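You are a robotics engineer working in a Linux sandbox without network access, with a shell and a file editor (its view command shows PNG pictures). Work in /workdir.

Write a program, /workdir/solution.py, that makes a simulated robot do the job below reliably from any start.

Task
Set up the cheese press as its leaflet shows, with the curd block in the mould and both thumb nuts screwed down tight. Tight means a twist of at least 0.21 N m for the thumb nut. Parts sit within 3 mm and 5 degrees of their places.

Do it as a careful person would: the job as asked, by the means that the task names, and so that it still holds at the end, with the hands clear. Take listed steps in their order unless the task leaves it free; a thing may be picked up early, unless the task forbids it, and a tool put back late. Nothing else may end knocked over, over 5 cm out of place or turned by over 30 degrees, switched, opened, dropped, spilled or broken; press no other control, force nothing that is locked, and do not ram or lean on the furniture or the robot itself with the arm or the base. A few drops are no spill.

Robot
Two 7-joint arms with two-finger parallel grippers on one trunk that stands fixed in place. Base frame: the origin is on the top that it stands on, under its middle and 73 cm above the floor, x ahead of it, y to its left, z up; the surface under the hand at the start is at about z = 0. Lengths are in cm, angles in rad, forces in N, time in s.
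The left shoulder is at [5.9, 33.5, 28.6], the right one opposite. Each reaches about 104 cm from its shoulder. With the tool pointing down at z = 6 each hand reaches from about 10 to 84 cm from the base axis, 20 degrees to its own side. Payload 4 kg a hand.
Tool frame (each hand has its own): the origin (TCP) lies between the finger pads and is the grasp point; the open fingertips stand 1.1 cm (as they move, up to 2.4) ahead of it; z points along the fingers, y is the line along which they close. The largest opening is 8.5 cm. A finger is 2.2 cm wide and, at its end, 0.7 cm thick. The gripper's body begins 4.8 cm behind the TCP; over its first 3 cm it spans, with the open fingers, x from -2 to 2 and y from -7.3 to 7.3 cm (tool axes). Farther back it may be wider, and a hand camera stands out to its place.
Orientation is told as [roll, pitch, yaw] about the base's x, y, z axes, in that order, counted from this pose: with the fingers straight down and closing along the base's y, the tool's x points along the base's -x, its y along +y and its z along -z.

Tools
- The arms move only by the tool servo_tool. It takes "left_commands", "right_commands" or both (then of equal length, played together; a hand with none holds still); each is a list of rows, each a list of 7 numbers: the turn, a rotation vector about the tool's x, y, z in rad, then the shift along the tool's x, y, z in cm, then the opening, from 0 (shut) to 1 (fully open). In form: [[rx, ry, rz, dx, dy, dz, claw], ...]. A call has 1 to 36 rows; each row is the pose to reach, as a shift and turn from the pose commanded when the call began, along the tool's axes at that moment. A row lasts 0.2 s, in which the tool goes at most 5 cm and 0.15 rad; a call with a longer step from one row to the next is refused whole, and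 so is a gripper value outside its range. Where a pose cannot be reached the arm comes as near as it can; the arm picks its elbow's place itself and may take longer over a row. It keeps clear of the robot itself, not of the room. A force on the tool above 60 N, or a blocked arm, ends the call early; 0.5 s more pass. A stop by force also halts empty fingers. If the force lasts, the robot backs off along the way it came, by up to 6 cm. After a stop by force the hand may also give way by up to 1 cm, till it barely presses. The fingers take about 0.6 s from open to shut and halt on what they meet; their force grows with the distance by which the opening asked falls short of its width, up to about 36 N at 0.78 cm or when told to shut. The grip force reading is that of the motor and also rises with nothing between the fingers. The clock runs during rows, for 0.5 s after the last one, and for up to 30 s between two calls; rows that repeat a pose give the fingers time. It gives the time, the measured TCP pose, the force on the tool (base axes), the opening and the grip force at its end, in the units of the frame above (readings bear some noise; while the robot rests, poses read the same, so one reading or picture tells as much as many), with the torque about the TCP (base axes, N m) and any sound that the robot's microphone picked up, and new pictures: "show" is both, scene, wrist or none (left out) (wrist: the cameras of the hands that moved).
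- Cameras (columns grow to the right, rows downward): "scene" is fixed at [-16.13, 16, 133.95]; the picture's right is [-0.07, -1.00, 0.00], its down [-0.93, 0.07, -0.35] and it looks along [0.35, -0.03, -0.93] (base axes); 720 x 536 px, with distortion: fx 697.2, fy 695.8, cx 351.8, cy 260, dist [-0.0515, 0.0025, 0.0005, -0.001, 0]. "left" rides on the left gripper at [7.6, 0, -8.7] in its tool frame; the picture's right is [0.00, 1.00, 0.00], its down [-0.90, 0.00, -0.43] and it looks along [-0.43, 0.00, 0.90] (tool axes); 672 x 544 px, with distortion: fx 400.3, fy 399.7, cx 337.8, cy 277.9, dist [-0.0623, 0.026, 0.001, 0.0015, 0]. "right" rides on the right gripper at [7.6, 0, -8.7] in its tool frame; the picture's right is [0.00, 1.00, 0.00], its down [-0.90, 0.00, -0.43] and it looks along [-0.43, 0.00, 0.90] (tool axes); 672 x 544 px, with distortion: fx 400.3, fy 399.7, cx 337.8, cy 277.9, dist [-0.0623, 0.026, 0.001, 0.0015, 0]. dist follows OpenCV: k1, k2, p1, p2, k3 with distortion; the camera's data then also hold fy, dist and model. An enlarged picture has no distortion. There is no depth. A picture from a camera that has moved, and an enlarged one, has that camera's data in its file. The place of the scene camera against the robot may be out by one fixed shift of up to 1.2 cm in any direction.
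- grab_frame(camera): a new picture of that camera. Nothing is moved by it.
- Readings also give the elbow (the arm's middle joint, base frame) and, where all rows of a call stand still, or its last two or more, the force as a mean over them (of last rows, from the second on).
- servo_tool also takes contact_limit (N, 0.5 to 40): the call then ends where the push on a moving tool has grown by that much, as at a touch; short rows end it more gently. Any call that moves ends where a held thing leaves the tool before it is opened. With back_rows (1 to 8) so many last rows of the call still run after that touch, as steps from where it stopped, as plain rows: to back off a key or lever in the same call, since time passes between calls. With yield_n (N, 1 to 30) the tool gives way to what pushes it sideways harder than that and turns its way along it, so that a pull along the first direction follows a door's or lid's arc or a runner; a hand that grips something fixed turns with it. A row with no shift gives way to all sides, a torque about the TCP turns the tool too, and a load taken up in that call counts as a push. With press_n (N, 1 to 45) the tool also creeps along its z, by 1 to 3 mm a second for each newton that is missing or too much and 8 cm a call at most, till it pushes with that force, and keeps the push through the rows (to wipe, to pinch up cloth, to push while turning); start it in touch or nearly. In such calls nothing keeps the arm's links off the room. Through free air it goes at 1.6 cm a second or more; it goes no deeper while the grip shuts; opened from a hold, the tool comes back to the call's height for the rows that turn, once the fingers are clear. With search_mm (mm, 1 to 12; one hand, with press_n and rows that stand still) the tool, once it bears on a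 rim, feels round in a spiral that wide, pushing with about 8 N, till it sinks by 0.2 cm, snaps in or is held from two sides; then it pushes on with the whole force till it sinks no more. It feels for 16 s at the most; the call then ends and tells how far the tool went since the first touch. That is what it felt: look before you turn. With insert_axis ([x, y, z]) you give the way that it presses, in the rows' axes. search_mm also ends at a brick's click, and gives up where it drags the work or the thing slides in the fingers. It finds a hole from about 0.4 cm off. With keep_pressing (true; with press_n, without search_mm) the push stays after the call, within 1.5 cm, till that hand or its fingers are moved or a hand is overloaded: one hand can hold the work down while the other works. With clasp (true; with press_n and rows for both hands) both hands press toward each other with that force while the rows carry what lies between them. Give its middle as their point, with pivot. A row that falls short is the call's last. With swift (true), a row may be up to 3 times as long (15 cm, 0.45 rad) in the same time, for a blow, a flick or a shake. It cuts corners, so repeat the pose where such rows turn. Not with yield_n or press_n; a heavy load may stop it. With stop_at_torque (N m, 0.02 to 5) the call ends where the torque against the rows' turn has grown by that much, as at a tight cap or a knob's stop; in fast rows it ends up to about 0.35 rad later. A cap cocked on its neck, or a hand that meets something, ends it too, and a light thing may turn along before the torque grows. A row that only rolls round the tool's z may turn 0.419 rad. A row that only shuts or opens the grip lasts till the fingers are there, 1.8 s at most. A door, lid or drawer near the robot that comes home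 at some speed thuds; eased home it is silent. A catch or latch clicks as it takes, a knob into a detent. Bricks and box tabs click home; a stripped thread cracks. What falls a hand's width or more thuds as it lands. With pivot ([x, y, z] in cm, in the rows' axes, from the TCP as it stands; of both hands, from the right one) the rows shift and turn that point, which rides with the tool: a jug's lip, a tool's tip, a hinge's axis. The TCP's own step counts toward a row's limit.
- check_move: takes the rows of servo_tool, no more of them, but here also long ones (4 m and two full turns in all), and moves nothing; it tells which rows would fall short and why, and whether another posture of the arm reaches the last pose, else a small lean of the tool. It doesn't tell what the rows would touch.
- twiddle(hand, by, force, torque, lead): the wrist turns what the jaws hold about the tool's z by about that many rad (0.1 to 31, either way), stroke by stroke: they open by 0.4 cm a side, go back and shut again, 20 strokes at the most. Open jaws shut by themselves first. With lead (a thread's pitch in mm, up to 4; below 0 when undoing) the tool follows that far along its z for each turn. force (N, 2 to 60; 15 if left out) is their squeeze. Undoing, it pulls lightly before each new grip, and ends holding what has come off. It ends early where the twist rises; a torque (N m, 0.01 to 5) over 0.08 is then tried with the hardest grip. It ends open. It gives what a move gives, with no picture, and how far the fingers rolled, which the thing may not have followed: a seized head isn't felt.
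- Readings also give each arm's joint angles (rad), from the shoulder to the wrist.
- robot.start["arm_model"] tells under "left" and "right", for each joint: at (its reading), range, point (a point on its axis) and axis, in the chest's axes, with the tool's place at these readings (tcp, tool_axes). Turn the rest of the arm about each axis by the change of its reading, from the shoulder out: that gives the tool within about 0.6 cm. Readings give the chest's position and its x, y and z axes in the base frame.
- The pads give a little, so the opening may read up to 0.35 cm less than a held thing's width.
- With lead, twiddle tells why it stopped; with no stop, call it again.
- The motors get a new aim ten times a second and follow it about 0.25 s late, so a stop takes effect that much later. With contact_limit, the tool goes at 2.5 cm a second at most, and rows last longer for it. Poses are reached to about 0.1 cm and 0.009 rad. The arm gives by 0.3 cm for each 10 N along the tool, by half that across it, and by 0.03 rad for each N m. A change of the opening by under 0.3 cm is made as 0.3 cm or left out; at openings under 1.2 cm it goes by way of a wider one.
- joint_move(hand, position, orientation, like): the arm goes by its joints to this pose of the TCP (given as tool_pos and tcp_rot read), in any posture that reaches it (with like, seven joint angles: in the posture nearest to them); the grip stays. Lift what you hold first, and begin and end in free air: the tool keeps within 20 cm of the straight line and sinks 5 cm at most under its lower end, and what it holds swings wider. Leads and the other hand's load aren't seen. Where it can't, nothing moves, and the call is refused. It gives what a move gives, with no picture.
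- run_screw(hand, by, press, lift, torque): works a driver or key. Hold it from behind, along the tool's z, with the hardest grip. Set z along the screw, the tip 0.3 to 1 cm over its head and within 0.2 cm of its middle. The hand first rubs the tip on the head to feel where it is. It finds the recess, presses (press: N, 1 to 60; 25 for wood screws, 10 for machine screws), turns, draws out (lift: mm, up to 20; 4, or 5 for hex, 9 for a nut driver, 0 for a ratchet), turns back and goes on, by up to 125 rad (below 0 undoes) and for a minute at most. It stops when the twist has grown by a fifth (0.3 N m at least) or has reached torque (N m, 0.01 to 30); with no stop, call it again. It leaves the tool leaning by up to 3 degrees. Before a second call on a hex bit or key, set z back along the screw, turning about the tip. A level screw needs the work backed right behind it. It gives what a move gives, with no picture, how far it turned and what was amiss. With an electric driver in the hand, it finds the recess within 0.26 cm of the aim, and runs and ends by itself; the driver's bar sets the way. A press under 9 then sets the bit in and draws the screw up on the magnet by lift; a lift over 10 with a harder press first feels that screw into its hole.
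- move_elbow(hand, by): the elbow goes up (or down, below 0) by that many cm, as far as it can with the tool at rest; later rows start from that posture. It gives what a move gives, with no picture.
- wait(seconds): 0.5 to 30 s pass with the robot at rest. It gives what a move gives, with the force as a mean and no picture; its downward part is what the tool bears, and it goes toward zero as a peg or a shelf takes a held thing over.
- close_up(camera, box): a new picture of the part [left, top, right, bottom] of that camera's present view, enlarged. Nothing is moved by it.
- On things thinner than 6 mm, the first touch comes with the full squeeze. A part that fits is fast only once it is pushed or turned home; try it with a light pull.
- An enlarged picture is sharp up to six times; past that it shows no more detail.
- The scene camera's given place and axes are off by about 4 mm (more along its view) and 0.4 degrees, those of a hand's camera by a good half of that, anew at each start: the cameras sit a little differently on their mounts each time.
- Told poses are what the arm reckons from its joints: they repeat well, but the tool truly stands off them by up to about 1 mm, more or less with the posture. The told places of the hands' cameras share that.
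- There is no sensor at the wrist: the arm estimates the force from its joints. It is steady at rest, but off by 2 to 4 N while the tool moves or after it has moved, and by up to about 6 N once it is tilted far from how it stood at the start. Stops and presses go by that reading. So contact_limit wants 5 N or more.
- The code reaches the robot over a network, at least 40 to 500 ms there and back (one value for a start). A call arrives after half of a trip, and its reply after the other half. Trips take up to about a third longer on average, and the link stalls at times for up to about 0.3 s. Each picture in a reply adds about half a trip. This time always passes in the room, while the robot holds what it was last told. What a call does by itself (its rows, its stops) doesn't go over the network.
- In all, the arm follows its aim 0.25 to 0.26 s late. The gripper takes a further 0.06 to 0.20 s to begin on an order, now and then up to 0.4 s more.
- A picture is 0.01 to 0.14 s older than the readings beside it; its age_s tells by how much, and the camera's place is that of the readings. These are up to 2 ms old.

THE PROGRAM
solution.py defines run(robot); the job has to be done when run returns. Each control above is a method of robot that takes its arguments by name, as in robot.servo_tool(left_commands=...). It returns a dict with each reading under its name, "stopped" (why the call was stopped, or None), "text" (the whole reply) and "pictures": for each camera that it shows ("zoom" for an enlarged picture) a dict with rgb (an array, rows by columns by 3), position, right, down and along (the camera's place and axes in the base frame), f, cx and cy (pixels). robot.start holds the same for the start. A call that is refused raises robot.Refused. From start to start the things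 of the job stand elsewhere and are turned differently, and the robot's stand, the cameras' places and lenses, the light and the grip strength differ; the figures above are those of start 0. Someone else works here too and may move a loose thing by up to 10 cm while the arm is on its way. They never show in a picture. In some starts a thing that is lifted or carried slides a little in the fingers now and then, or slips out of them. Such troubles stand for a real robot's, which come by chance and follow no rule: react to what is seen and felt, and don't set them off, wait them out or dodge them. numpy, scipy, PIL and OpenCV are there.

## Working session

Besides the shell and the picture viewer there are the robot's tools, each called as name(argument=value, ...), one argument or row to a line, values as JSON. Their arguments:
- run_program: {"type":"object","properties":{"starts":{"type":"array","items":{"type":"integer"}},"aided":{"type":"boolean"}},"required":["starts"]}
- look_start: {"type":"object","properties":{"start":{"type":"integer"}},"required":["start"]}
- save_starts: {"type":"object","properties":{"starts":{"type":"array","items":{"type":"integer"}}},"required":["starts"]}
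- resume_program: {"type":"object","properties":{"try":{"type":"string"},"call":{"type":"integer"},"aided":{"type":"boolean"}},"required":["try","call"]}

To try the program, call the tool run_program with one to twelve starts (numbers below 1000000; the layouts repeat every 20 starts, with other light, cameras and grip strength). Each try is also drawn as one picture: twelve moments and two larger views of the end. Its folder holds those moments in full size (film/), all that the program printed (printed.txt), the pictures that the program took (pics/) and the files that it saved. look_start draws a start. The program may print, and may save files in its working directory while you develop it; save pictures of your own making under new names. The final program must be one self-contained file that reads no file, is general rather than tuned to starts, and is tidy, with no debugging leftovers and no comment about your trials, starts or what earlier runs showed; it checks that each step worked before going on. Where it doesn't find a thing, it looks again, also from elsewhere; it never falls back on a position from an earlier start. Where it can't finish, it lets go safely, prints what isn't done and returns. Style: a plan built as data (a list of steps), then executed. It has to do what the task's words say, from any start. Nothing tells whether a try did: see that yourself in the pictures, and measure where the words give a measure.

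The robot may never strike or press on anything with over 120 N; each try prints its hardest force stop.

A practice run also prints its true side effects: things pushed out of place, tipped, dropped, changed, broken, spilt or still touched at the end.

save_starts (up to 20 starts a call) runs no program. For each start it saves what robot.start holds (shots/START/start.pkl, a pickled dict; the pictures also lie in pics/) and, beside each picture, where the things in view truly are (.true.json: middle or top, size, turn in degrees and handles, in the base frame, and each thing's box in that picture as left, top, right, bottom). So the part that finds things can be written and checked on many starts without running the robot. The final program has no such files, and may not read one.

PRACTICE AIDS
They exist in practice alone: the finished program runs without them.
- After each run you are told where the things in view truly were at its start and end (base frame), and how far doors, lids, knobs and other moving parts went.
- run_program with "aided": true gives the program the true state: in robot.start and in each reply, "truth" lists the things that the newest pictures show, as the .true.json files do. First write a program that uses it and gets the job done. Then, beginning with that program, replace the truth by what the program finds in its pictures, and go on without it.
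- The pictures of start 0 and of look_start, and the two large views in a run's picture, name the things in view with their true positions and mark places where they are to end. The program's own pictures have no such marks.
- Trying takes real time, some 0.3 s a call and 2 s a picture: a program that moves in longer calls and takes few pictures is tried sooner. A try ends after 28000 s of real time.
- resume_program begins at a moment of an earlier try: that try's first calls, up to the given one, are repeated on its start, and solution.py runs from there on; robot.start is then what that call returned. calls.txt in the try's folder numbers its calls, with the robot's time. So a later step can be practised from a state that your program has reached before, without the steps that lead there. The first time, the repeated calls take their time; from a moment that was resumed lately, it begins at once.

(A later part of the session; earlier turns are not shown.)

```bash
cd /workdir && ls && ls dev src && cp dev/final_v1.py solution.py && wc -l src/*.py dev/final_v1.py && cat src/c_view.py
```

```text
__pycache__
build.sh
dev
pics
runs
shots
solution.py
src
start0
dev:
a.png
b.png
cal.py
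colstat.py
common.py
data.py
dims.py
dims2.py
dims3.py
ev.py
final_v1.py
lg.sh
lib0.py
m0.npy
m0.png
m1.png
m2.png
m3.png
m4.png
mkresume.py
mont.py
probe.py
rep.py
shot.py
show_survey.py
sub.py
sv.py
t_bias.py
t_bias2.py
t_bias3.py
t_bias4.py
t_cal.py
t_find1.py
t_find2.py
t_flip.py
t_flip2.py
t_follow.py
t_free.py
t_guide.py
t_hand.py
t_lean.py
t_lid.py
t_mc.py
t_nuts.py
t_plan.py
t_rod.py
t_show.py
t_slid.py
t_slid2.py
t_stack.py
t_survey.py
t_tint.py
t_tip.py
t_why.py
truth.py

src:
a_head.py
b_shapes.py
c_view.py
d_parts.py
e_find.py
f_arm.py
g_plan.py
h_scene.py
i_job.py
j_run.py
   106 src/a_head.py
   114 src/b_shapes.py
   201 src/c_view.py
    76 src/d_parts.py
   141 src/e_find.py
   198 src/f_arm.py
   167 src/g_plan.py
   200 src/h_scene.py
   405 src/i_job.py
    41 src/j_run.py
  1638 dev/final_v1.py
  3287 total


# --------------------------------------------------------------------------------------------------------------- vision

HUE_GAIN = 1.5


@dataclass(eq=False)
class Eye:
    """What has been learnt about a camera: its true seat against the told one, and its colour cast.

    offset is how far its told places lie off those that the told poses of its hand imply.
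    """
    seat: Pose = level((0, 0, 0))
    cast: tuple = (0, 0, 0)
    offset: tuple = (0, 0, 0)
    samples: list = field(default_factory=lambda: [np.c_[np.zeros((3, 3)), np.diag((0.2, 0.2, 5)), np.zeros(3)]])

    def compare(self, tool, place):
        """Tell the camera's mount, which turns with the hand, from the offset, which does not."""
        self.samples.append(np.c_[tool.rot, np.eye(3), place - tool.pos])
        rows = np.vstack(self.samples)
        self.offset = np.linalg.lstsq(rows[:, :6], rows[:, 6], rcond=None)[0][3:]


class View:
    """A picture with its camera, and the bodies that stand in its way."""

    def __init__(self, picture, eye, screens):
        self.image = cv2.GaussianBlur(np.asarray(picture["rgb"], np.float32), (0, 0), 0.8)
        axes = np.array([picture[name] for name in ("right", "down", "along")], float).T
        self.told = Pose(vec(*picture["position"]), Rotation.from_matrix(axes).as_matrix())
        self.focal = vec(picture["f"], picture.get("fy", picture["f"]))
        self.middle = vec(picture["cx"], picture["cy"])
        self.lens = vec(*picture.get("dist", (0, 0, 0, 0, 0)))
        self.eye, self.screens = eye, screens

    @property
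    def mount(self):
        return Pose(self.told.pos - self.eye.offset, self.told.rot)

    @property
    def camera(self):
        return self.mount @ self.eye.seat

    def project(self, points, camera=None):
        local = (camera or self.camera).into(points)
        x, y = np.clip(local[..., :2] / np.maximum(local[..., 2:], 1e-3), -1.5, 1.5).T
        k1, k2, p1, p2, k3 = self.lens
        r2 = x * x + y * y
        gain = 1 + r2 * (k1 + r2 * (k2 + r2 * k3))
        bent = np.array([x * gain + 2 * p1 * x * y + p2 * (r2 + 2 * x * x),
                         y * gain + 2 * p2 * x * y + p1 * (r2 + 2 * y * y)]).T
        return bent * self.focal + self.middle

    def scale(self, point):
        """Pixels per cm at a point."""
        return self.focal[0] / max(self.camera.into(point)[2], 1.0)

    def sees(self, points, others=()):
        pixels = self.project(points)
        seen = np.all((pixels > 4) & (pixels < vec(*self.image.shape[1::-1]) - 5), -1)
        for body in [*self.screens, *others]:
            if seen.any():
                seen[seen] = ~body.hides(points[seen], self.camera.pos, 0.08)
        return seen

    def colours(self, pixels):
        if not pixels.size:
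            return np.zeros((*pixels.shape[:-1], 3))
        maps = np.asarray(pixels, np.float32).reshape(len(pixels), -1, 2)
        return cv2.remap(self.image, maps, None, cv2.INTER_LINEAR,
                         borderMode=cv2.BORDER_REPLICATE).reshape(*pixels.shape[:-1], 3)

    def tints(self, points):
        """The colour at points, as logarithms of red to green, blue to green and brightness."""
        red, green, blue = np.log((self.colours(self.project(points)) + 8) / 128).T
        return np.array([red - green, blue - green, (red + green + blue) / 3]).T - self.eye.cast


@dataclass
class Edges:
    """Points of a body's outline, and where a view shows an edge near each of them."""
    view: View
    points: np.ndarray
    found: np.ndarray
    normals: np.ndarray
    weights: np.ndarray

    def misfit(self, pose, camera=None):
        """In pixels, with the body at that pose."""
        return ((self.view.project(pose.out(self.points), camera) - self.found) * self.normals).sum(1)


def find_edges(view, body, reach, others=()):
    """Search across the body's outline for the likeliest edge within reach (pixels)."""
    spacing = float(np.clip(5 / view.scale(body.pose.pos), 0.1, 0.6))
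    points, tangents = body.outline(view.camera.pos, spacing)
    seen = view.sees(points, others)
    points, tangents = points[seen], tangents[seen]
    if not len(points):
        return Edges(view, points, points[:, :2], points[:, :2], points[:, 0])
    pixels = view.project(points)
    along = unit(view.project(points + 0.01 * tangents) - pixels)
    normals = along[:, ::-1] * (1, -1)
    steps = np.arange(-np.ceil(reach) - 2, np.ceil(reach) + 3)
    line = pixels[:, None] + steps[:, None] * normals[:, None]
    profile = np.mean([view.colours(line + k * along[:, None]) for k in (-1.5, 0, 1.5)], 0)
    change = profile[:, 2:] - profile[:, :-2]
    slope = norm(change + HUE_GAIN * (change - change.mean(2, keepdims=True)))
    before, peak, after = slope[:, :-2], slope[:, 1:-1], slope[:, 2:]
    strength = np.tanh(np.maximum(peak - 1.5, 0) / (0.12 * profile.mean((1, 2))[:, None] + 8))
    merit = strength * (peak >= before) * (peak >= after) * np.exp(-0.7 * (steps[2:-2] / reach) ** 2)
    best = np.arange(len(points)), merit.argmax(1)
    shift = 0.5 * (after - before)[best] / np.maximum((2 * peak - before - after)[best], 1e-6)
    found = pixels + (steps[2:-2][best[1]] + np.clip(shift, -0.5, 0.5))[:, None] * normals
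    return Edges(view, body.pose.into(points), found, normals, strength[best] * (merit[best] > 0))


def robust_step(misfit, weights, width, prior, pull):
    """The change of the unknowns that best removes misfit(change), outliers aside.

    prior is the leeway of each unknown, and pull the change that the prior asks for.
    """
    now = misfit(0 * prior)
    slopes = np.array([(misfit(1e-4 * row) - now) / 1e-4 for row in np.eye(len(prior))]).T
    step = 0 * prior
    for _ in range(5):
        trust = 0.25 * weights / (1 + ((now + slopes @ step) / width) ** 2) ** 2
        step = np.linalg.solve(slopes.T @ (slopes * trust[:, None]) + np.diag(prior ** -2.0),
                               pull / prior ** 2 - slopes.T @ (trust * now))
    return step


@dataclass
class Sighting:
    """A fitted body, the share of its outline that was borne out, and the size of that outline."""
    body: Body = None
    score: float = 0.0
    extent: int = 0

    @property
    def evidence(self):
        return (self.score - 0.25) * self.extent


def fit(body, views, others, leeway, reach, frame=None):
    """Move the body until its outline lies on the edges in the views.

    leeway tells how far it may shift along and turn about the frame's axes, reach how far off it may be at first.
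    """
    frame = frame or Pose(body.pose.pos)
    moved, leeway, carried = np.zeros(6), vec(*leeway), frame.inverse() @ body.pose

    def placed(change):
        return frame @ Pose(change[:3], turn(change[3:])) @ carried

    for share in (1, 0.7, 0.45, 0.3, 0.2, 0.1, 0.1):
        reaches = [max(2.0, share * reach * view.scale(body.pose.pos)) for view in views]
        edges = [find_edges(view, body, px, others) for view, px in zip(views, reaches)]
        if sum(len(e.weights) for e in edges) < 12:
            return Sighting(body)
        weights = np.concatenate([e.weights for e in edges])
        widths = np.concatenate([np.full(len(e.weights), 0.6 * px) for e, px in zip(edges, reaches)])

        def misfit(change):
            pose = placed(moved + change)
            return np.concatenate([e.misfit(pose) for e in edges])

        moved = moved + robust_step(misfit, weights, widths, leeway, -moved)
        body = body.at(placed(moved))
    near = np.concatenate([np.abs(e.misfit(body.pose)) < max(1.0, 0.04 * e.view.scale(body.pose.pos)) for e in edges])
    return Sighting(body, np.mean(near * np.minimum(2 * weights, 1)), len(near))


def fit_widely(body, views, others, leeway, reach):
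    """The best of several fits, begun round about where the body is thought to be."""
    starts = [body.pose, *(body.pose.shifted(0.45 * reach * way) for way in compass(4))]
    return max((fit(body.at(pose), views, others, leeway, reach) for pose in starts), key=lambda seen: seen.score)


def calibrate(body, views, eye):
    """Find both a level body and the true seat of a camera, from several of its views. Gives the body.

    The views disagree until the seat is known, so the body's edges are first sought in each view by itself.
    """
    leeway, moved = vec(2, 2, 0.1, 1e-4, 1e-4, 0.2, 0.25, 0.25, 0.25, 0.005, 0.005, 0.005), np.zeros(12)
    guesses = [fit_widely(body, [view], [], (2, 2, 0.4, 0.008, 0.008, 0.1), 1.3).body for view in views]
    for reach, doubt in ((0.15, 2.0), (0.15, 0.5), (0.3, 0.2), (0.2, 0.12), (0.1, 0.06), (0.08, 0.05), (0.08, 0.05)):
        scales = [view.scale(body.pose.pos) for view in views]
        edges = [find_edges(view, guess, max(2.0, reach * scale)) for view, guess, scale in zip(views, guesses, scales)]

        def misfit(change):
            return np.concatenate([e.misfit(body.pose.nudged(change[:6]), e.view.mount @ eye.seat.nudged(change[6:]))
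                                   for e in edges])

        widths = np.concatenate([np.full(len(e.weights), max(1.2, doubt * scale)) for e, scale in zip(edges, scales)])
        step = robust_step(misfit, 0.3 * np.concatenate([e.weights for e in edges]), widths, leeway, -moved)
        moved, body, eye.seat = moved + step, body.at(body.pose.nudged(step[:6])), eye.seat.nudged(step[6:])
        guesses = guesses if doubt > 1 else [body] * len(views)
    return body
```

```bash
cd /workdir && cat src/a_head.py src/b_shapes.py && cat dev/t_cal.py dev/cal.py
```

```text
"""Set up the cheese press: stack its parts in the leaflet's order and tighten both thumb nuts.

Lengths are in cm, angles in rad. The parts are found by fitting their shapes to the pictures of
the hand cameras. PLAN, at the end of the file, lists the steps; run() works through it.
"""
from contextlib import suppress
from dataclasses import dataclass, field, replace
from functools import lru_cache
from itertools import islice, product

import cv2
import numpy as np
from scipy.spatial.transform import Rotation

UP = np.array([0.0, 0.0, 1.0])
TOOL_DOWN = np.diag([-1.0, 1.0, -1.0])


class Trouble(Exception):
    """A step did not work out."""


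# ------------------------------------------------------------------------------------------------------------- geometry

def vec(*values):
    return np.array(values, float)


def norm(v):
    return np.linalg.norm(v, axis=-1)


def unit(v):
    return v / np.maximum(norm(v), 1e-9)[..., None]


def wrap(angle):
    return (angle + np.pi) % (2 * np.pi) - np.pi


def compass(count):
    return [vec(np.cos(angle), np.sin(angle), 0) for angle in np.arange(count) * 2 * np.pi / count]


def turn(rotvec):
    return Rotation.from_rotvec(rotvec).as_matrix()


def turn_between(a, b):
    """The shortest turn that takes direction a to direction b, as a rotation vector."""
    axis = np.cross(a, b)
    if norm(axis) < 1e-6 and a @ b < 0:
        axis = np.cross(a, vec(0.6, 0.8, 0))
    return unit(axis) * np.arccos(np.clip(a @ b, -1, 1))


@dataclass(frozen=True)
class Pose:
    pos: np.ndarray
    rot: np.ndarray = field(default_factory=lambda: np.eye(3))

    def __matmul__(self, other):
        return Pose(self.out(other.pos), self.rot @ other.rot)

    def inverse(self):
        return Pose(-self.pos @ self.rot, self.rot.T)

    def out(self, points):
        return points @ self.rot.T + self.pos

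    def into(self, points):
        return (points - self.pos) @ self.rot

    def shifted(self, by):
        return Pose(self.pos + by, self.rot)

    def at_height(self, z):
        return Pose(vec(*self.pos[:2], z), self.rot)

    def nudged(self, step):
        return Pose(self.pos + step[:3], turn(step[3:]) @ self.rot)

    def backed(self, by):
        return self.shifted(-by * self.axis)

    def angle_to(self, other):
        return np.arccos(np.clip((np.trace(self.rot.T @ other.rot) - 1) / 2, -1, 1))

    def near(self, other, shift, angle):
        return norm(self.pos - other.pos) < shift and self.angle_to(other) < angle

    @property
    def axis(self):
        return self.rot[:, 2]

    @property
    def tilt(self):
        return np.arccos(np.clip(self.rot[2, 2], -1, 1))

    @property
    def yaw(self):
        return np.arctan2(self.rot[1, 0], self.rot[0, 0])


def level(pos, yaw=0.0):
    return Pose(np.array(pos, float), turn(UP * yaw))


# --------------------------------------------------------------------------------------------------------------- shapes

@dataclass(frozen=True)
class Tube:
    """A hollow or full cylinder that stands along z."""
    inner: float
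    outer: float
    low: float
    high: float
    x: float = 0.0
    y: float = 0.0

    def distance(self, points):
        radius = np.hypot(points[..., 0] - self.x, points[..., 1] - self.y)
        across = np.maximum(radius - self.outer, self.inner - radius if self.inner else -np.inf)
        along = np.maximum(points[..., 2] - self.high, self.low - points[..., 2])
        return np.hypot(np.maximum(across, 0), np.maximum(along, 0)) + np.minimum(np.maximum(across, along), 0)

    def hides(self, points, eye, margin):
        ray = eye - points
        rise = np.where(np.abs(ray[:, 2]) < 1e-9, 1e-9, ray[:, 2])
        ends = (vec(self.low - margin, self.high + margin)[:, None] - points[:, 2]) / rise
        first, last = np.maximum(ends.min(0), 0), np.minimum(ends.max(0), 1)
        start, flat = points[:, :2] - (self.x, self.y), ray[:, :2]
        nearest = np.clip(-(start * flat).sum(1) / np.maximum((flat ** 2).sum(1), 1e-9), first, last)
        radii = [norm(start + flat * t[:, None]) for t in (nearest, first, last)]
        return (first < last) & (radii[0] < self.outer + margin) & (np.maximum(*radii[1:]) > self.inner - margin)

    def outline(self, eye, spacing):
        """Points and tangents of the rims, and of the sides as seen from the eye."""
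        for radius in filter(None, (self.inner, self.outer)):
            angles = np.linspace(0, 2 * np.pi, max(12, int(2 * np.pi * radius / spacing)), endpoint=False)
            ring = np.c_[np.cos(angles), np.sin(angles), 0 * angles]
            for z in (self.low, self.high):
                yield ring * radius + (self.x, self.y, z), np.cross(UP, ring)
        sight = eye[:2] - (self.x, self.y)
        if norm(sight) > self.outer:
            heights = np.arange(self.low + spacing, self.high - spacing / 2, spacing)
            for side in (-1, 1):
                angle = np.arctan2(sight[1], sight[0]) + side * np.arccos(self.outer / norm(sight))
                foot = vec(self.x + self.outer * np.cos(angle), self.y + self.outer * np.sin(angle), 0)
                yield foot + heights[:, None] * UP, np.tile(UP, (len(heights), 1))

    def skin(self, spacing):
        """Points all over the surface."""
        spots = [(r, z) for z in (self.low, self.high) for r in spread(self.inner, self.outer, spacing)]
        spots += [(r, z) for r in filter(None, (self.inner, self.outer)) for z in spread(self.low, self.high, spacing)]
        return np.array([(self.x + r * np.cos(a), self.y + r * np.sin(a), z)
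                         for r, z in spots for a in spread(0, 2 * np.pi, spacing / r)])


@dataclass(frozen=True)
class Box:
    low: tuple
    high: tuple

    def distance(self, points):
        gap = np.maximum(points - self.high, self.low - points)
        return norm(np.maximum(gap, 0)) + np.minimum(gap.max(-1), 0)

    def hides(self, points, eye, margin):
        ray = np.where(np.abs(eye - points) < 1e-9, 1e-9, eye - points)
        ends = (np.array([vec(*self.low) - margin, vec(*self.high) + margin])[:, None] - points) / ray
        return np.maximum(ends.min(0).max(1), 0) < np.minimum(ends.max(0).min(1), 1)

    def grid(self, spacing, free):
        ticks = [spread(self.low[k], self.high[k], spacing) if k in free else (self.low[k], self.high[k])
                 for k in range(3)]
        return np.stack(np.meshgrid(*ticks), -1).reshape(-1, 3)

    def outline(self, eye, spacing):
        for k in range(3):
            points = self.grid(spacing, [k])
            yield points, np.tile(np.eye(3)[k], (len(points), 1))

    def skin(self, spacing):
        return np.vstack([self.grid(spacing, free) for free in ((0, 1), (1, 2), (0, 2), (0,), (1,), (2,), ())])


def spread(low, high, spacing):
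    """The middles of equal pieces of a stretch, about so far apart."""
    count = max(1, round((high - low) / spacing))
    return low + (np.arange(count) + 0.5) * (high - low) / count


@dataclass(frozen=True)
class Body:
    """Solids at a pose. Marks are further edges that show on the solids, such as holes."""
    solids: tuple
    pose: Pose
    marks: tuple = ()

    def at(self, pose):
        return replace(self, pose=pose)

    def distance(self, points):
        local = self.pose.into(points)
        return np.min([solid.distance(local) for solid in self.solids], 0)

    def hides(self, points, eye, margin):
        local, eye = self.pose.into(points), self.pose.into(eye)
        return np.any([solid.hides(local, eye, margin) for solid in self.solids], 0)

    def outline(self, eye, spacing):
        pieces = [piece for solid in self.solids + self.marks for piece in solid.outline(self.pose.into(eye), spacing)]
        points, tangents = (np.vstack(part) for part in zip(*pieces))
        points, tangents = self.pose.out(points), tangents @ self.pose.rot.T
        seen = ~self.hides(points, eye, -0.02)
        return points[seen], tangents[seen]

    def skin(self, spacing):
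        return self.pose.out(np.vstack([solid.skin(spacing) for solid in self.solids]))
"""survey with extra camera-seat errors: is the base found, and does the calibration come back?"""
import sys; sys.path.insert(0,'/workdir/dev')
from cal import *
import time
old=open('/tmp/src_before_fix1/c_view.py').read(); exec(old[old.index('def calibrate('):].replace('def calibrate(','def calibrate_old('),S.__dict__)
sig=float(sys.argv[1]); n=int(sys.argv[2]); rng=np.random.default_rng(1)
for run in sorted(r for a in sys.argv[3:] for r in glob.glob(f'/workdir/runs/{a}*')):
    V,eyes,E,sv,first,true=cal_data(run); ref={}; out=[]; t0=time.time()
    for side in V:
        S.calibrate_old(S.BASE.at(true),V[side],eyes[side]); ref[side]=eyes[side].seat
        for v in V[side]: v.told0=v.told
    probe=S.vec(0,0,20)
    for k in range(n+1):
        for side in V:
            err=ref[side] if k==0 else S.Pose(rng.normal(0,sig,3),S.turn(rng.normal(0,sig/60,3)))
            for v in V[side]: v.told=v.told0@ref[side]@err.inverse()
            eyes[side].err=err; eyes[side].seat=S.level((0,0,0))
        found=S.find_bench(V['left'][:2]+V['right'][:2])
        if not found: out.append('NOBASE'); continue
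        res=[]
        for f in (S.calibrate_old,S.calibrate):
            b=S.BASE.at(S.level((*found[1].pos[:2],1),found[1].yaw)); e=[]
            for side in ('right','left'):
                eyes[side].seat=S.level((0,0,0)); b=f(b,V[side],eyes[side]); b=b.at(S.level((*b.pose.pos[:2],1),b.pose.yaw))
                e.append(S.norm(eyes[side].seat.out(probe)-eyes[side].err.out(probe)))
            res.append(max(e))
        out.append(f'{res[0]:.2f}>{res[1]:.2f}')
    print(os.path.basename(run),[np.round(ref[s].out(probe)-probe,2).tolist() for s in ref],' '.join(out),f'{time.time()-t0:.0f}s',flush=True)
import sys; sys.path.insert(0,'/workdir/dev')
from ev import *
MOUNT=S.Pose(S.vec(7.6,0,-8.7),S.Rotation.from_matrix(np.array([[0,1,0],[-.9,0,-.43],[-.43,0,.9]]).T).as_matrix())
def cal_data(run):
    """survey views per side with fresh eyes (offset as at the end of the survey), later views, true base"""
    E=events(run); first=[e for e in E if e.by!='look_over' and e.by!='look_from'][0]
    d=os.path.dirname(first.file)
    fs=sorted(glob.glob(d+'/*_left.png')+glob.glob(d+'/*_right.png'),key=lambda f:int(os.path.basename(f).split('_')[0]))
    fs=[f for f in fs if not os.path.basename(f).startswith('000')]; fs=fs[:fs.index(first.file)]
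    sv=[e for e in E if e.call<first.call]
    eyes={}
    for e in sv: eyes[e.side]=S.Eye(cast=e.cast,offset=e.offset)
    V={'left':[],'right':[]}
    for f in fs:
        side=f.split('_')[-1][:-4]
        v=S.View(pic(f),eyes.setdefault(side,S.Eye()),[]); v.screens=[S.Body(S.finger_solids(8.5),v.told@MOUNT.inverse())]; v.file=f; V[side].append(v)
    t=[t for e in E for t in e.truth if t['name']=='cheese press base'][0]
    true=S.level((t['centre'][0],t['centre'][1],1.0),np.radians(t['yaw']+90))
    return V,eyes,E,sv,first,true
```

```bash
cd /workdir && cat src/d_parts.py src/e_find.py src/h_scene.py
```

```text
# ---------------------------------------------------------------------------------------------------- the press's parts

@dataclass(frozen=True)
class Kind:
    """A sort of thing: its shape and its colour. Its origin is the middle of its underside.

    One that is reversible may stand either way up; one that rolls may be found lying on its side.
    """
    name: str
    solids: tuple
    tint: tuple
    tint_range: tuple
    marks: tuple = ()
    reversible: bool = False
    rolls: bool = False

    def at(self, pose):
        return Body(self.solids, pose, self.marks)

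    @property
    def round(self):
        return isinstance(self.solids[0], Tube)

    @property
    def hull(self):
        if not self.round:
            return self.solids[0]
        return Tube(0, max(solid.outer for solid in self.solids), 0, max(solid.high for solid in self.solids))

    @property
    def height(self):
        return self.hull.high if self.round else self.hull.high[2]

    @property
    def radius(self):
        return self.hull.outer if self.round else np.hypot(*self.hull.high[:2])

    @property
    def shaded(self):
        """The same kind as it may look in the shade of a hand or of other parts."""
        return replace(self, tint=self.tint - 0.3 * UP, tint_range=1.5 * vec(*self.tint_range))

    def middle(self, pose):
        return pose.out(UP * self.height / 2)

    def likeness(self, view, points):
        return np.exp(-0.5 * (((view.tints(points) - self.tint) / self.tint_range) ** 2).sum(-1))


ROD_OFFSET, ROD_TOP, SLAB_TOP, BOARD_TOP, PITCH = 7.2, 18.6, 3.0, 1.0, 0.125
RODS = (-ROD_OFFSET, ROD_OFFSET)

BOARD = Kind("work board", (Box((-16.3, -33, 0), (16.3, 33, BOARD_TOP)),), (-0.26, 0.26, 0), (0.12, 0.12, 0.5))
BASE = Kind("base", (Box((-6.19, -9.2, 0.45), (6.19, 9.2, 2.94)),
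                     *(Tube(0, 0.26, SLAB_TOP, 3.78, x, y) for x in (-3.84, 3.84) for y in (-3.84, 3.84)),
                     *(Tube(0, 0.4, 3.4, ROD_TOP - 0.14, 0, y) for y in RODS),
                     *(Tube(0, 0.27, ROD_TOP - 0.14, ROD_TOP, 0, y) for y in RODS)), (0, 0, 0.3), (0.06, 0.06, 0.4))
ROD_END = (Tube(0, 0.4, -5.1, -0.14), Tube(0, 0.27, -0.14, 0))
DISH = Kind("whey dish", (Tube(4.7, 5.0, 0.4, 1.79), Tube(0, 5.0, 0, 0.4)), (-0.01, 0.02, 0.15), (0.06, 0.07, 0.5))
STAND = Kind("draining stand", (Tube(3.25, 3.65, 0.48, 2.39), Tube(0, 4.55, 0, 0.48)),
             (-0.42, -0.25, -0.25), (0.14, 0.1, 0.45))
MOULD = Kind("mould", (Tube(2.77, 3.1, 0, 5.58),), (-0.02, 0.02, 0.2), (0.06, 0.07, 0.55), reversible=True, rolls=True)
CURD = Kind("curd block", (Tube(0, 2.6, 0.29, 3.72), Tube(0, 2.31, 0, 4.0)), (0.035, -0.21, 0.35), (0.04, 0.07, 0.4),
            reversible=True, rolls=True)
LID = Kind("lid", (Tube(0, 1.0, 0.78, 2.65), Tube(0, 2.7, 0.25, 0.78), Tube(0, 2.45, 0, 0.25),
                   Tube(0, 0.83, 2.65, 2.8)), (0.26, -0.88, 0), (0.09, 0.3, 0.45))
BLOCK = Kind("pressing block", (Tube(0, 1.9, 1.2, 3.83), Tube(1.15, 1.9, 0, 1.2), Tube(0, 1.74, 3.83, 4.0)),
             (0.22, -0.32, 0.05), (0.055, 0.085, 0.4), rolls=True)
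BAR = Kind("cross bar", (Box((-1.59, -9.19, 0), (1.59, 9.19, 1.59)),), (0.21, -0.12, -0.3), (0.07, 0.07, 0.3),
           marks=tuple(Tube(0, 0.51, 1.0, 1.62, 0, y) for y in RODS), reversible=True)
COLLAR = Kind("collar", (Tube(0.48, 1.2, 0, 1.18),), (-0.03, 0.04, -0.65), (0.08, 0.09, 0.35),
              reversible=True, rolls=True)
NUT = Kind("thumb nut", (Tube(0.48, 1.59, 0.5, 1.49), Tube(0.48, 0.8, 0, 0.5)), (0.2, -0.85, -0.1), (0.12, 0.3, 0.6),
           rolls=True)


# ------------------------------------------------------------------------------------------------------- finding things

FLAT = (2, 2, 0.01, 1e-3, 1e-3, 0.3)
FREE = (2, 2, 1, 0.4, 0.4, 0.4)
WORKSPACE = ((3, -60), (72, 85))
CONVINCING, CLEAR, SURE = 0.36, 0.5, 0.7


def likely_spots(kind, views, others, region, floor):
    """Places (and turns) where the kind's colour fills its footprint but not what lies round it, best first."""
    cell = float(np.clip(kind.radius / 8, 0.25, 0.8))
    ticks = [np.arange(low, high, cell) for low, high in zip(*region)]
    ground = np.stack(np.meshgrid(*ticks, [0.0], indexing="ij"), -1)[:, :, 0]
    ground[..., 2] = floor(ground)
    rise = kind.height * (0.7 if kind.round else 1)
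    grid, coarse = ground + UP * rise, ground[1::3, 1::3] + UP * rise
    alike, weight = np.zeros((2, *grid.shape[:2]))
    for view in views:
        rays = unit(view.camera.pos - coarse)
        behind = coarse - rays * (rise - 0.3) / rays[..., 2:]
        seen = view.sees(behind.reshape(-1, 3), others).reshape(coarse.shape[:2])
        trust = cv2.resize(seen * rays[..., 2] ** 4, grid.shape[1::-1])
        alike, weight = alike + trust * kind.likeness(view, grid), weight + trust
    steps = np.arange(-round(kind.radius / cell) - 6, round(kind.radius / cell) + 7) * cell
    around = np.stack(np.meshgrid(steps, steps, [kind.height / 2], indexing="ij"), -1)[:, :, 0]
    yaws = [0.0] if kind.round else np.radians(np.arange(-90, 90, 5))

    def share(mask):
        kernel = mask / mask.sum()
        return cv2.filter2D(alike, -1, kernel) / (cv2.filter2D(weight, -1, kernel) + 0.15)

    shapes = [kind.at(level((0, 0, 0), yaw)) for yaw in yaws]
    gaps = [kind.hull.distance(shape.pose.into(around)) for shape in shapes]
    merits = np.array([share(shape.hides((around - UP * kind.height).reshape(-1, 3), 1e4 * UP, 0.1).reshape(gap.shape))
                       - share((gap > cell) & (gap < 5 * cell)) for shape, gap in zip(shapes, gaps)])
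    merit = merits.max(0)
    for other in others:
        merit[other.distance(grid) < 0.6 * kind.radius * kind.round] = 0
    while merit.max() > 0.05:
        best = np.unravel_index(merit.argmax(), merit.shape)
        yield level(grid[best], yaws[merits[:, best[0], best[1]].argmax()])
        merit[norm(grid - grid[best]) < kind.radius + 0.5] = 0


def colour_match(kind, body, views, others):
    """How well the body's upper side, or else all that shows of it, has the kind's colour, from 0 to 1."""
    points = body.skin(float(np.clip(kind.radius / 5, 0.25, 3)))
    upper, outer = body.distance(points + 0.05 * UP) > 0.025, body.distance(points) > -0.01
    shown = np.array([outer & view.sees(points, others) & ~body.hides(points, view.camera.pos, -0.02)
                      for view in views])
    likeness = np.array([kind.likeness(view, points) for view in views])
    return max(likeness[chosen].sum() / max(chosen.sum(), 1) for chosen in (shown & upper, shown))


def sight(kind, pose, views, others, leeway=FLAT, reach=0.7):
    """Fit a thing from a first guess, and rate the result by its edges and its colour."""
    seen = fit(kind.at(pose), views, others, leeway, reach)
    return replace(seen, score=seen.score * min(1.0, 2.5 * colour_match(kind, seen.body, views, others)))


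def best_views(views, point, others, count=4):
    """The views that show a point best."""
    ring = point + np.array(compass(6))
    merits = [view.sees(ring, others).mean() * view.scale(point) * unit(view.camera.pos - point)[2] for view in views]
    return [views[k] for k in np.argsort(merits)[::-1][:count] if merits[k] > 0]


ROBOT_FEET = Body((Tube(0, 5.4, 0, 5), Box((-11, -2.6, 5), (7.6, 2.6, 12.5)), Tube(0, 2.5, 12, 70),
                   *(Tube(0, 5.2, 0, 34, 5.9, y) for y in (-33, 33))), level((0, 0, 0)))
TABLE = Body((Box((-100, -200, -50), (200, 200, 0)),), level((0, 0, 0)))
EASEL = (Box((0, -21.5, 0), (20, 21.5, 30)),)
CLUTTER = (Box((-11, -60, 0), (14, -35.5, 7)), Box((-11, 35.5, 0), (12, 62, 4)), Box((24.5, -65, 0), (40, -37, 18)),
           Box((24.5, 37, 0), (40, 65, 18)), Box((37, -100, 0), (60, 100, 100)))
REST_HEIGHT = 1.2
BAR_RESTS = tuple(Box((-2.7, y - 0.55, -REST_HEIGHT), (2.7, y + 0.55, 0)) for y in (-5.4, 5.4))


def inset(body, points):
    """How far inside the edge of a board or slab points lie, as seen from above."""
    return np.min(body.solids[0].high[:2] - np.abs(body.pose.into(points)[..., :2]), -1)


class Bench:
    """The work board, with room left round it for the leaflet behind it and the clutter beyond its ends."""

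    def __init__(self, board):
        self.board, self.slab = board, None
        self.easel = Body(EASEL, board.pose @ Pose(vec(17.7, 0, 0), turn(vec(0, 0.42, 0))))
        self.clutter = Body(CLUTTER, board.pose)
        self.screens = [self.easel, ROBOT_FEET]

    def floor(self, points):
        """The height of the table, the board or the slab of the base under points."""
        height = BOARD_TOP * (inset(self.board, points) > 0)
        return height + SLAB_TOP * (inset(self.slab, points) > 0.3) if self.slab else height

    def clearance(self, body):
        """How far a body floats above what is under it; below 0 where it cuts into it."""
        skin = body.skin(0.3)
        return (skin[:, 2] - self.floor(skin)).min()

    def resting(self, kind, spot, axis):
        """The pose of a thing that rests at a spot with its axis that way."""
        rot = turn(turn_between(UP, axis)) @ spot.rot
        pose = Pose(spot.pos - rot[:, 2] * kind.height / 2, rot)
        return pose.shifted(-UP * self.clearance(kind.at(pose)))

    def identify(self, kind, spot, views, others):
        """The attitude in which a thing at a spot best explains the views."""
        views = best_views(views, spot.pos, others)
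        if not views:
            return Sighting()
        floors = set(self.floor(spot.pos + (kind.radius + 0.7) * np.array(compass(12))))
        heights = floors | {BOARD_TOP + REST_HEIGHT} if kind is BAR else floors
        best = Sighting(kind.at(spot))
        for _ in range(2):
            if best.score < SURE:
                best = max((sight(kind, best.body.pose.at_height(z), views, others, reach=reach)
                            for z in heights for reach in (0.5, 1.1)), key=lambda sighting: sighting.evidence)
        axes = []
        if len(floors) > 1 or best.score < 0.4:
            axes += [unit(UP + 0.5 * way) for way in compass(4)]
        if kind.rolls:
            axes += [-UP] * (not kind.reversible) + compass(12) * bool(best.score < 0.55)
        needed = best.evidence + 0.07 * best.extent if self.clearance(best.body) > -1.5 else 0
        for axis in axes:
            tipped = sight(kind, self.resting(kind, spot, axis), views, others, FREE if axis[2] > 0 else FLAT, 0.9)
            if axis[2] > 0:
                tipped = sight(kind, tipped.body.pose, views, others, FREE, 0.9)
            merit = tipped.evidence - 0.11 * tipped.extent * (axis[2] < 0)
            if merit > needed and abs(self.clearance(tipped.body)) < 0.6:
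                best, needed = tipped, merit
        return best

    def search(self, kind, views, others, region=WORKSPACE):
        """The most convincing sighting of a kind of thing, apart from the known bodies."""
        spots = islice(likely_spots(kind, views, others, region, self.floor), 4)
        sightings = [self.identify(kind, spot, views, others) for spot in spots]
        return max((s for s in sightings if s.score > CONVINCING), key=lambda s: s.evidence, default=None)


# ---------------------------------------------------------------------------------------------- keeping track of things

SETTLED = (0.3, 0.3, 0.01, 1e-3, 1e-3, 3e-4)


@dataclass(frozen=True)
class Seat:
    """Where a part belongs, from the base's origin.

    Its underside ends at height, first meets the guide at mouth, and is let go drop above its end.
    It may be set off the guide's middle by play. A part that would hide the press is held aside for the look.
    """
    height: float
    mouth: float
    guide: Kind = BASE
    play: float = 0.0
    y: float = 0.0
    drop: float = 0.05
    aside: float = 0.0


@dataclass(eq=False)
class Part:
    """One thing, the views that show it where it lies now, and its seat once it is there."""
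    kind: Kind
    pose: Pose
    views: list = field(default_factory=list)
    seat: Seat = None

    @property
    def body(self):
        return self.kind.at(self.pose)

    @property
    def middle(self):
        return self.kind.middle(self.pose)


def around(point, reach):
    return point[:2] - reach, point[:2] + reach


def find_bench(views):
    """The bench and the pose of the base on it; also takes each camera's colour cast from the board."""
    for spot in islice(likely_spots(BOARD, views, [], WORKSPACE, lambda points: 0), 1):
        bench = Bench(sight(BOARD, spot.at_height(0), views, [], reach=2).body)
        top = bench.board.skin(2)
        top = top[top[:, 2] > 0.7 * BOARD_TOP]
        for eye in {view.eye for view in views}:
            tints = np.vstack([view.tints(top[view.sees(top)]) for view in views if view.eye is eye]) + eye.cast
            blue = tints[tints[:, 1] > tints[:, 0] + 0.3]
            if len(blue) > 10:
                eye.cast = (np.median(blue, 0) - BOARD.tint) * (1, 1, 0)
        base = bench.search(BASE, views, bench.screens)
        if base:
            return bench, base.body.pose
    return None


class Scene:
    """The bench, the base and the other parts, as last seen."""

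    def __init__(self, bench, base_pose):
        self.bench, self.base = bench, Part(BASE, base_pose)
        self.parts, self.rests = [self.base], []
        self.move_base(base_pose)

    def add(self, part):
        self.parts.append(part)
        if part.kind is BAR and part.pose.pos[2] > BOARD_TOP + REST_HEIGHT / 2:
            self.rests.append(Body(BAR_RESTS, part.pose))

    def loose(self, kind):
        return next(part for part in self.parts if part.kind is kind and not part.seat)

    def seated(self, seat):
        return next(part for part in self.parts if part.seat is seat)

    def guide(self, seat):
        return next(part for part in self.parts if part.kind is seat.guide)

    def bodies(self, but=None):
        return [*self.bench.screens, *(part.body for part in self.parts if part is not but)]

    def room(self, but=None):
        bench, parts = self.bench, [part.body for part in self.parts if part not in (but, self.base)]
        return Room([TABLE, bench.board, bench.slab, *bench.screens, *self.rests, *parts], bench.clutter,
                    Body(BASE.solids[5:], self.base.pose))

    def home(self, seat):
        """The pose of a part in its seat: on the base's axis, as far as its guide leaves it free."""
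        pose = self.base.pose @ level((0, seat.y, seat.height))
        astray = (self.guide(seat).pose.pos - self.base.pose.pos) * (1, 1, 0)
        return pose.shifted(unit(astray) * max(norm(astray) - seat.play, 0))

    def free_spots(self, part, count):
        """Places on the board with much room round them, near the part."""
        board = self.bench.board
        spots = board.pose.out(np.array(list(product(range(-12, 9, 2), range(-28, 29, 2), [BOARD_TOP]))))
        covered = spots[:, None] + part.kind.at(level((0, 0, 0), board.pose.yaw)).skin(part.kind.radius / 4)
        gaps = np.min([body.distance(covered).min(1) for body in self.bodies(but=part) + self.rests], 0)
        merits = np.minimum(gaps, 11) - 0.05 * norm(spots - part.middle)
        merits[(gaps < 1.5) | (inset(board, covered).min(1) < 1.5)] = -np.inf
        while count and np.isfinite(merits.max()):
            best, count = spots[merits.argmax()], count - 1
            merits[norm(spots - best) < 10] = -np.inf
            yield level(best, board.pose.yaw)

    def move_base(self, pose):
        pose = level((*pose.pos[:2], BOARD_TOP), pose.yaw)
        for part in self.parts:
            if part.seat:
                part.pose = pose @ self.base.pose.inverse() @ part.pose
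        self.base.pose, self.bench.slab = pose, Body(BASE.solids[:5], pose)

    def fit_base(self, pose, views, leeway):
        """The best of several fits of the base, begun round about a pose."""
        change = pose @ self.base.pose.inverse()
        others = [part.body.at(change @ part.pose) if part.seat else part.body for part in self.parts[1:]]
        return max((fit(BASE.at(pose.shifted(by)), views, others + self.bench.screens, leeway, 0.45)
                    for by in [0 * UP, *(0.2 * way for way in compass(4))]), key=lambda seen: seen.score)

    def find_base(self, views):
        """Find the base, with all that sits on it, at or near its last place."""
        last = self.base.pose
        seen = self.fit_base(last, views, FLAT)
        spots = likely_spots(BASE, views, self.bench.screens, around(last.pos, 26), lambda points: BOARD_TOP)
        for spot in islice(spots, 3 * (seen.score < SURE)):
            rough = fit(BASE.at(same_pose_near(BASE, spot.at_height(last.pos[2]), last)), views, [], FLAT, 1.5)
            if rough.body.pose.near(last, 15, 1):
                seen = max(seen, self.fit_base(rough.body.pose, views, FLAT), key=lambda seen: seen.score)
        if seen.score < CLEAR:
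            raise Trouble("the base was not found again")
        self.move_base(seen.body.pose)
        self.base.views = views

    def follow_press(self, view, seat):
        """Measure the base again, and the end of the rod if the seat is on one."""
        seen = self.fit_base(self.base.pose, [view], SETTLED)
        if seen.score < CONVINCING or not seen.body.pose.near(self.base.pose, 0.5, 0.1):
            raise Trouble("the base is not where it was")
        self.move_base(seen.body.pose)
        if seat.y:
            top = self.base.pose @ level((0, seat.y, ROD_TOP))
            seen = fit(Body(ROD_END, top), [view], self.bodies(but=self.base), SETTLED, 0.15)
            if seen.score > CLEAR and seen.body.pose.near(top, 0.15, 0.1):
                self.move_base(self.base.pose.shifted(seen.body.pose.pos - top.pos))

    def follow_guide(self, view, seat):
        """Measure again the part that guides another into the seat, since that may have pushed it."""
        if seat.guide is not BASE:
            self.follow_seated(self.guide(seat), view)

    def follow_seated(self, part, view):
        """Measure a part in the press again; tells whether the view bears it out."""
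        seen = sight(part.kind.shaded, part.pose, [view], self.bodies(but=part), SETTLED, 0.3)
        if seen.score > CONVINCING:
            part.pose = seen.body.pose
        return seen.score > CONVINCING

    def follow_on_press(self, part, seat, views):
        """Look for a part in its seat, or caught on its way there; tells whether it was found."""
        kind, home, others = part.kind.shaded, self.home(seat), self.bodies(but=part)
        seated = sight(kind, home, views, others, SETTLED, 0.3)
        caught = max((sight(kind, home.shifted(UP * rise), views, others, FREE)
                      for rise in np.arange(0.4, seat.mouth - seat.height + 1, 0.6)), key=lambda seen: seen.score)
        if seated.score > max(CLEAR, caught.score - 0.1) and seated.body.pose.near(home, 0.35, 0.1):
            part.pose, part.seat = seated.body.pose, seat
        elif caught.score > CLEAR:
            part.pose, part.views = caught.body.pose, views
        return max(seated.score, caught.score) > CLEAR

    def follow(self, part, views, reach=14):
        """Find a loose part in new views, where it was or near by; tells whether it was found."""
        kind, others = part.kind, self.bodies(but=part)
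        seen = fit(part.body, views, others, FLAT, 0.7)
        if seen.score < SURE or norm(seen.body.pose.pos - part.pose.pos) > 0.4:
            seen = sight(kind.shaded, part.pose, views, others)
            moved = self.bench.search(kind, views, others, around(part.middle, reach))
            seen = moved if moved and moved.evidence > seen.evidence else seen
        if seen.score < CONVINCING:
            return False
        middle = kind.middle(seen.body.pose)
        part.views = part.views * bool(norm(middle - part.middle) < 0.7) + views
        kept = sight(kind.shaded, seen.body.pose, best_views(part.views, middle, others) or views, others)
        anew = self.bench.identify(kind, level(middle, seen.body.pose.yaw), part.views, others)
        as_good = anew.score > CONVINCING and anew.evidence > kept.evidence - 0.07 * kept.extent
        part.pose = (anew if as_good else kept).body.pose
        return True

    def refresh(self, view, but):
        """Follow the loose parts that the view should show in full but does not."""
        for part in self.parts:
            if not part.seat and part not in (but, self.base):
                others = self.bodies(but=part)
                in_full_view = view.sees(part.body.skin(1.0), others).all()
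                if in_full_view and fit(part.body, [view], others, FLAT, 0.5).score < CLEAR:
                    self.follow(part, [view])
```

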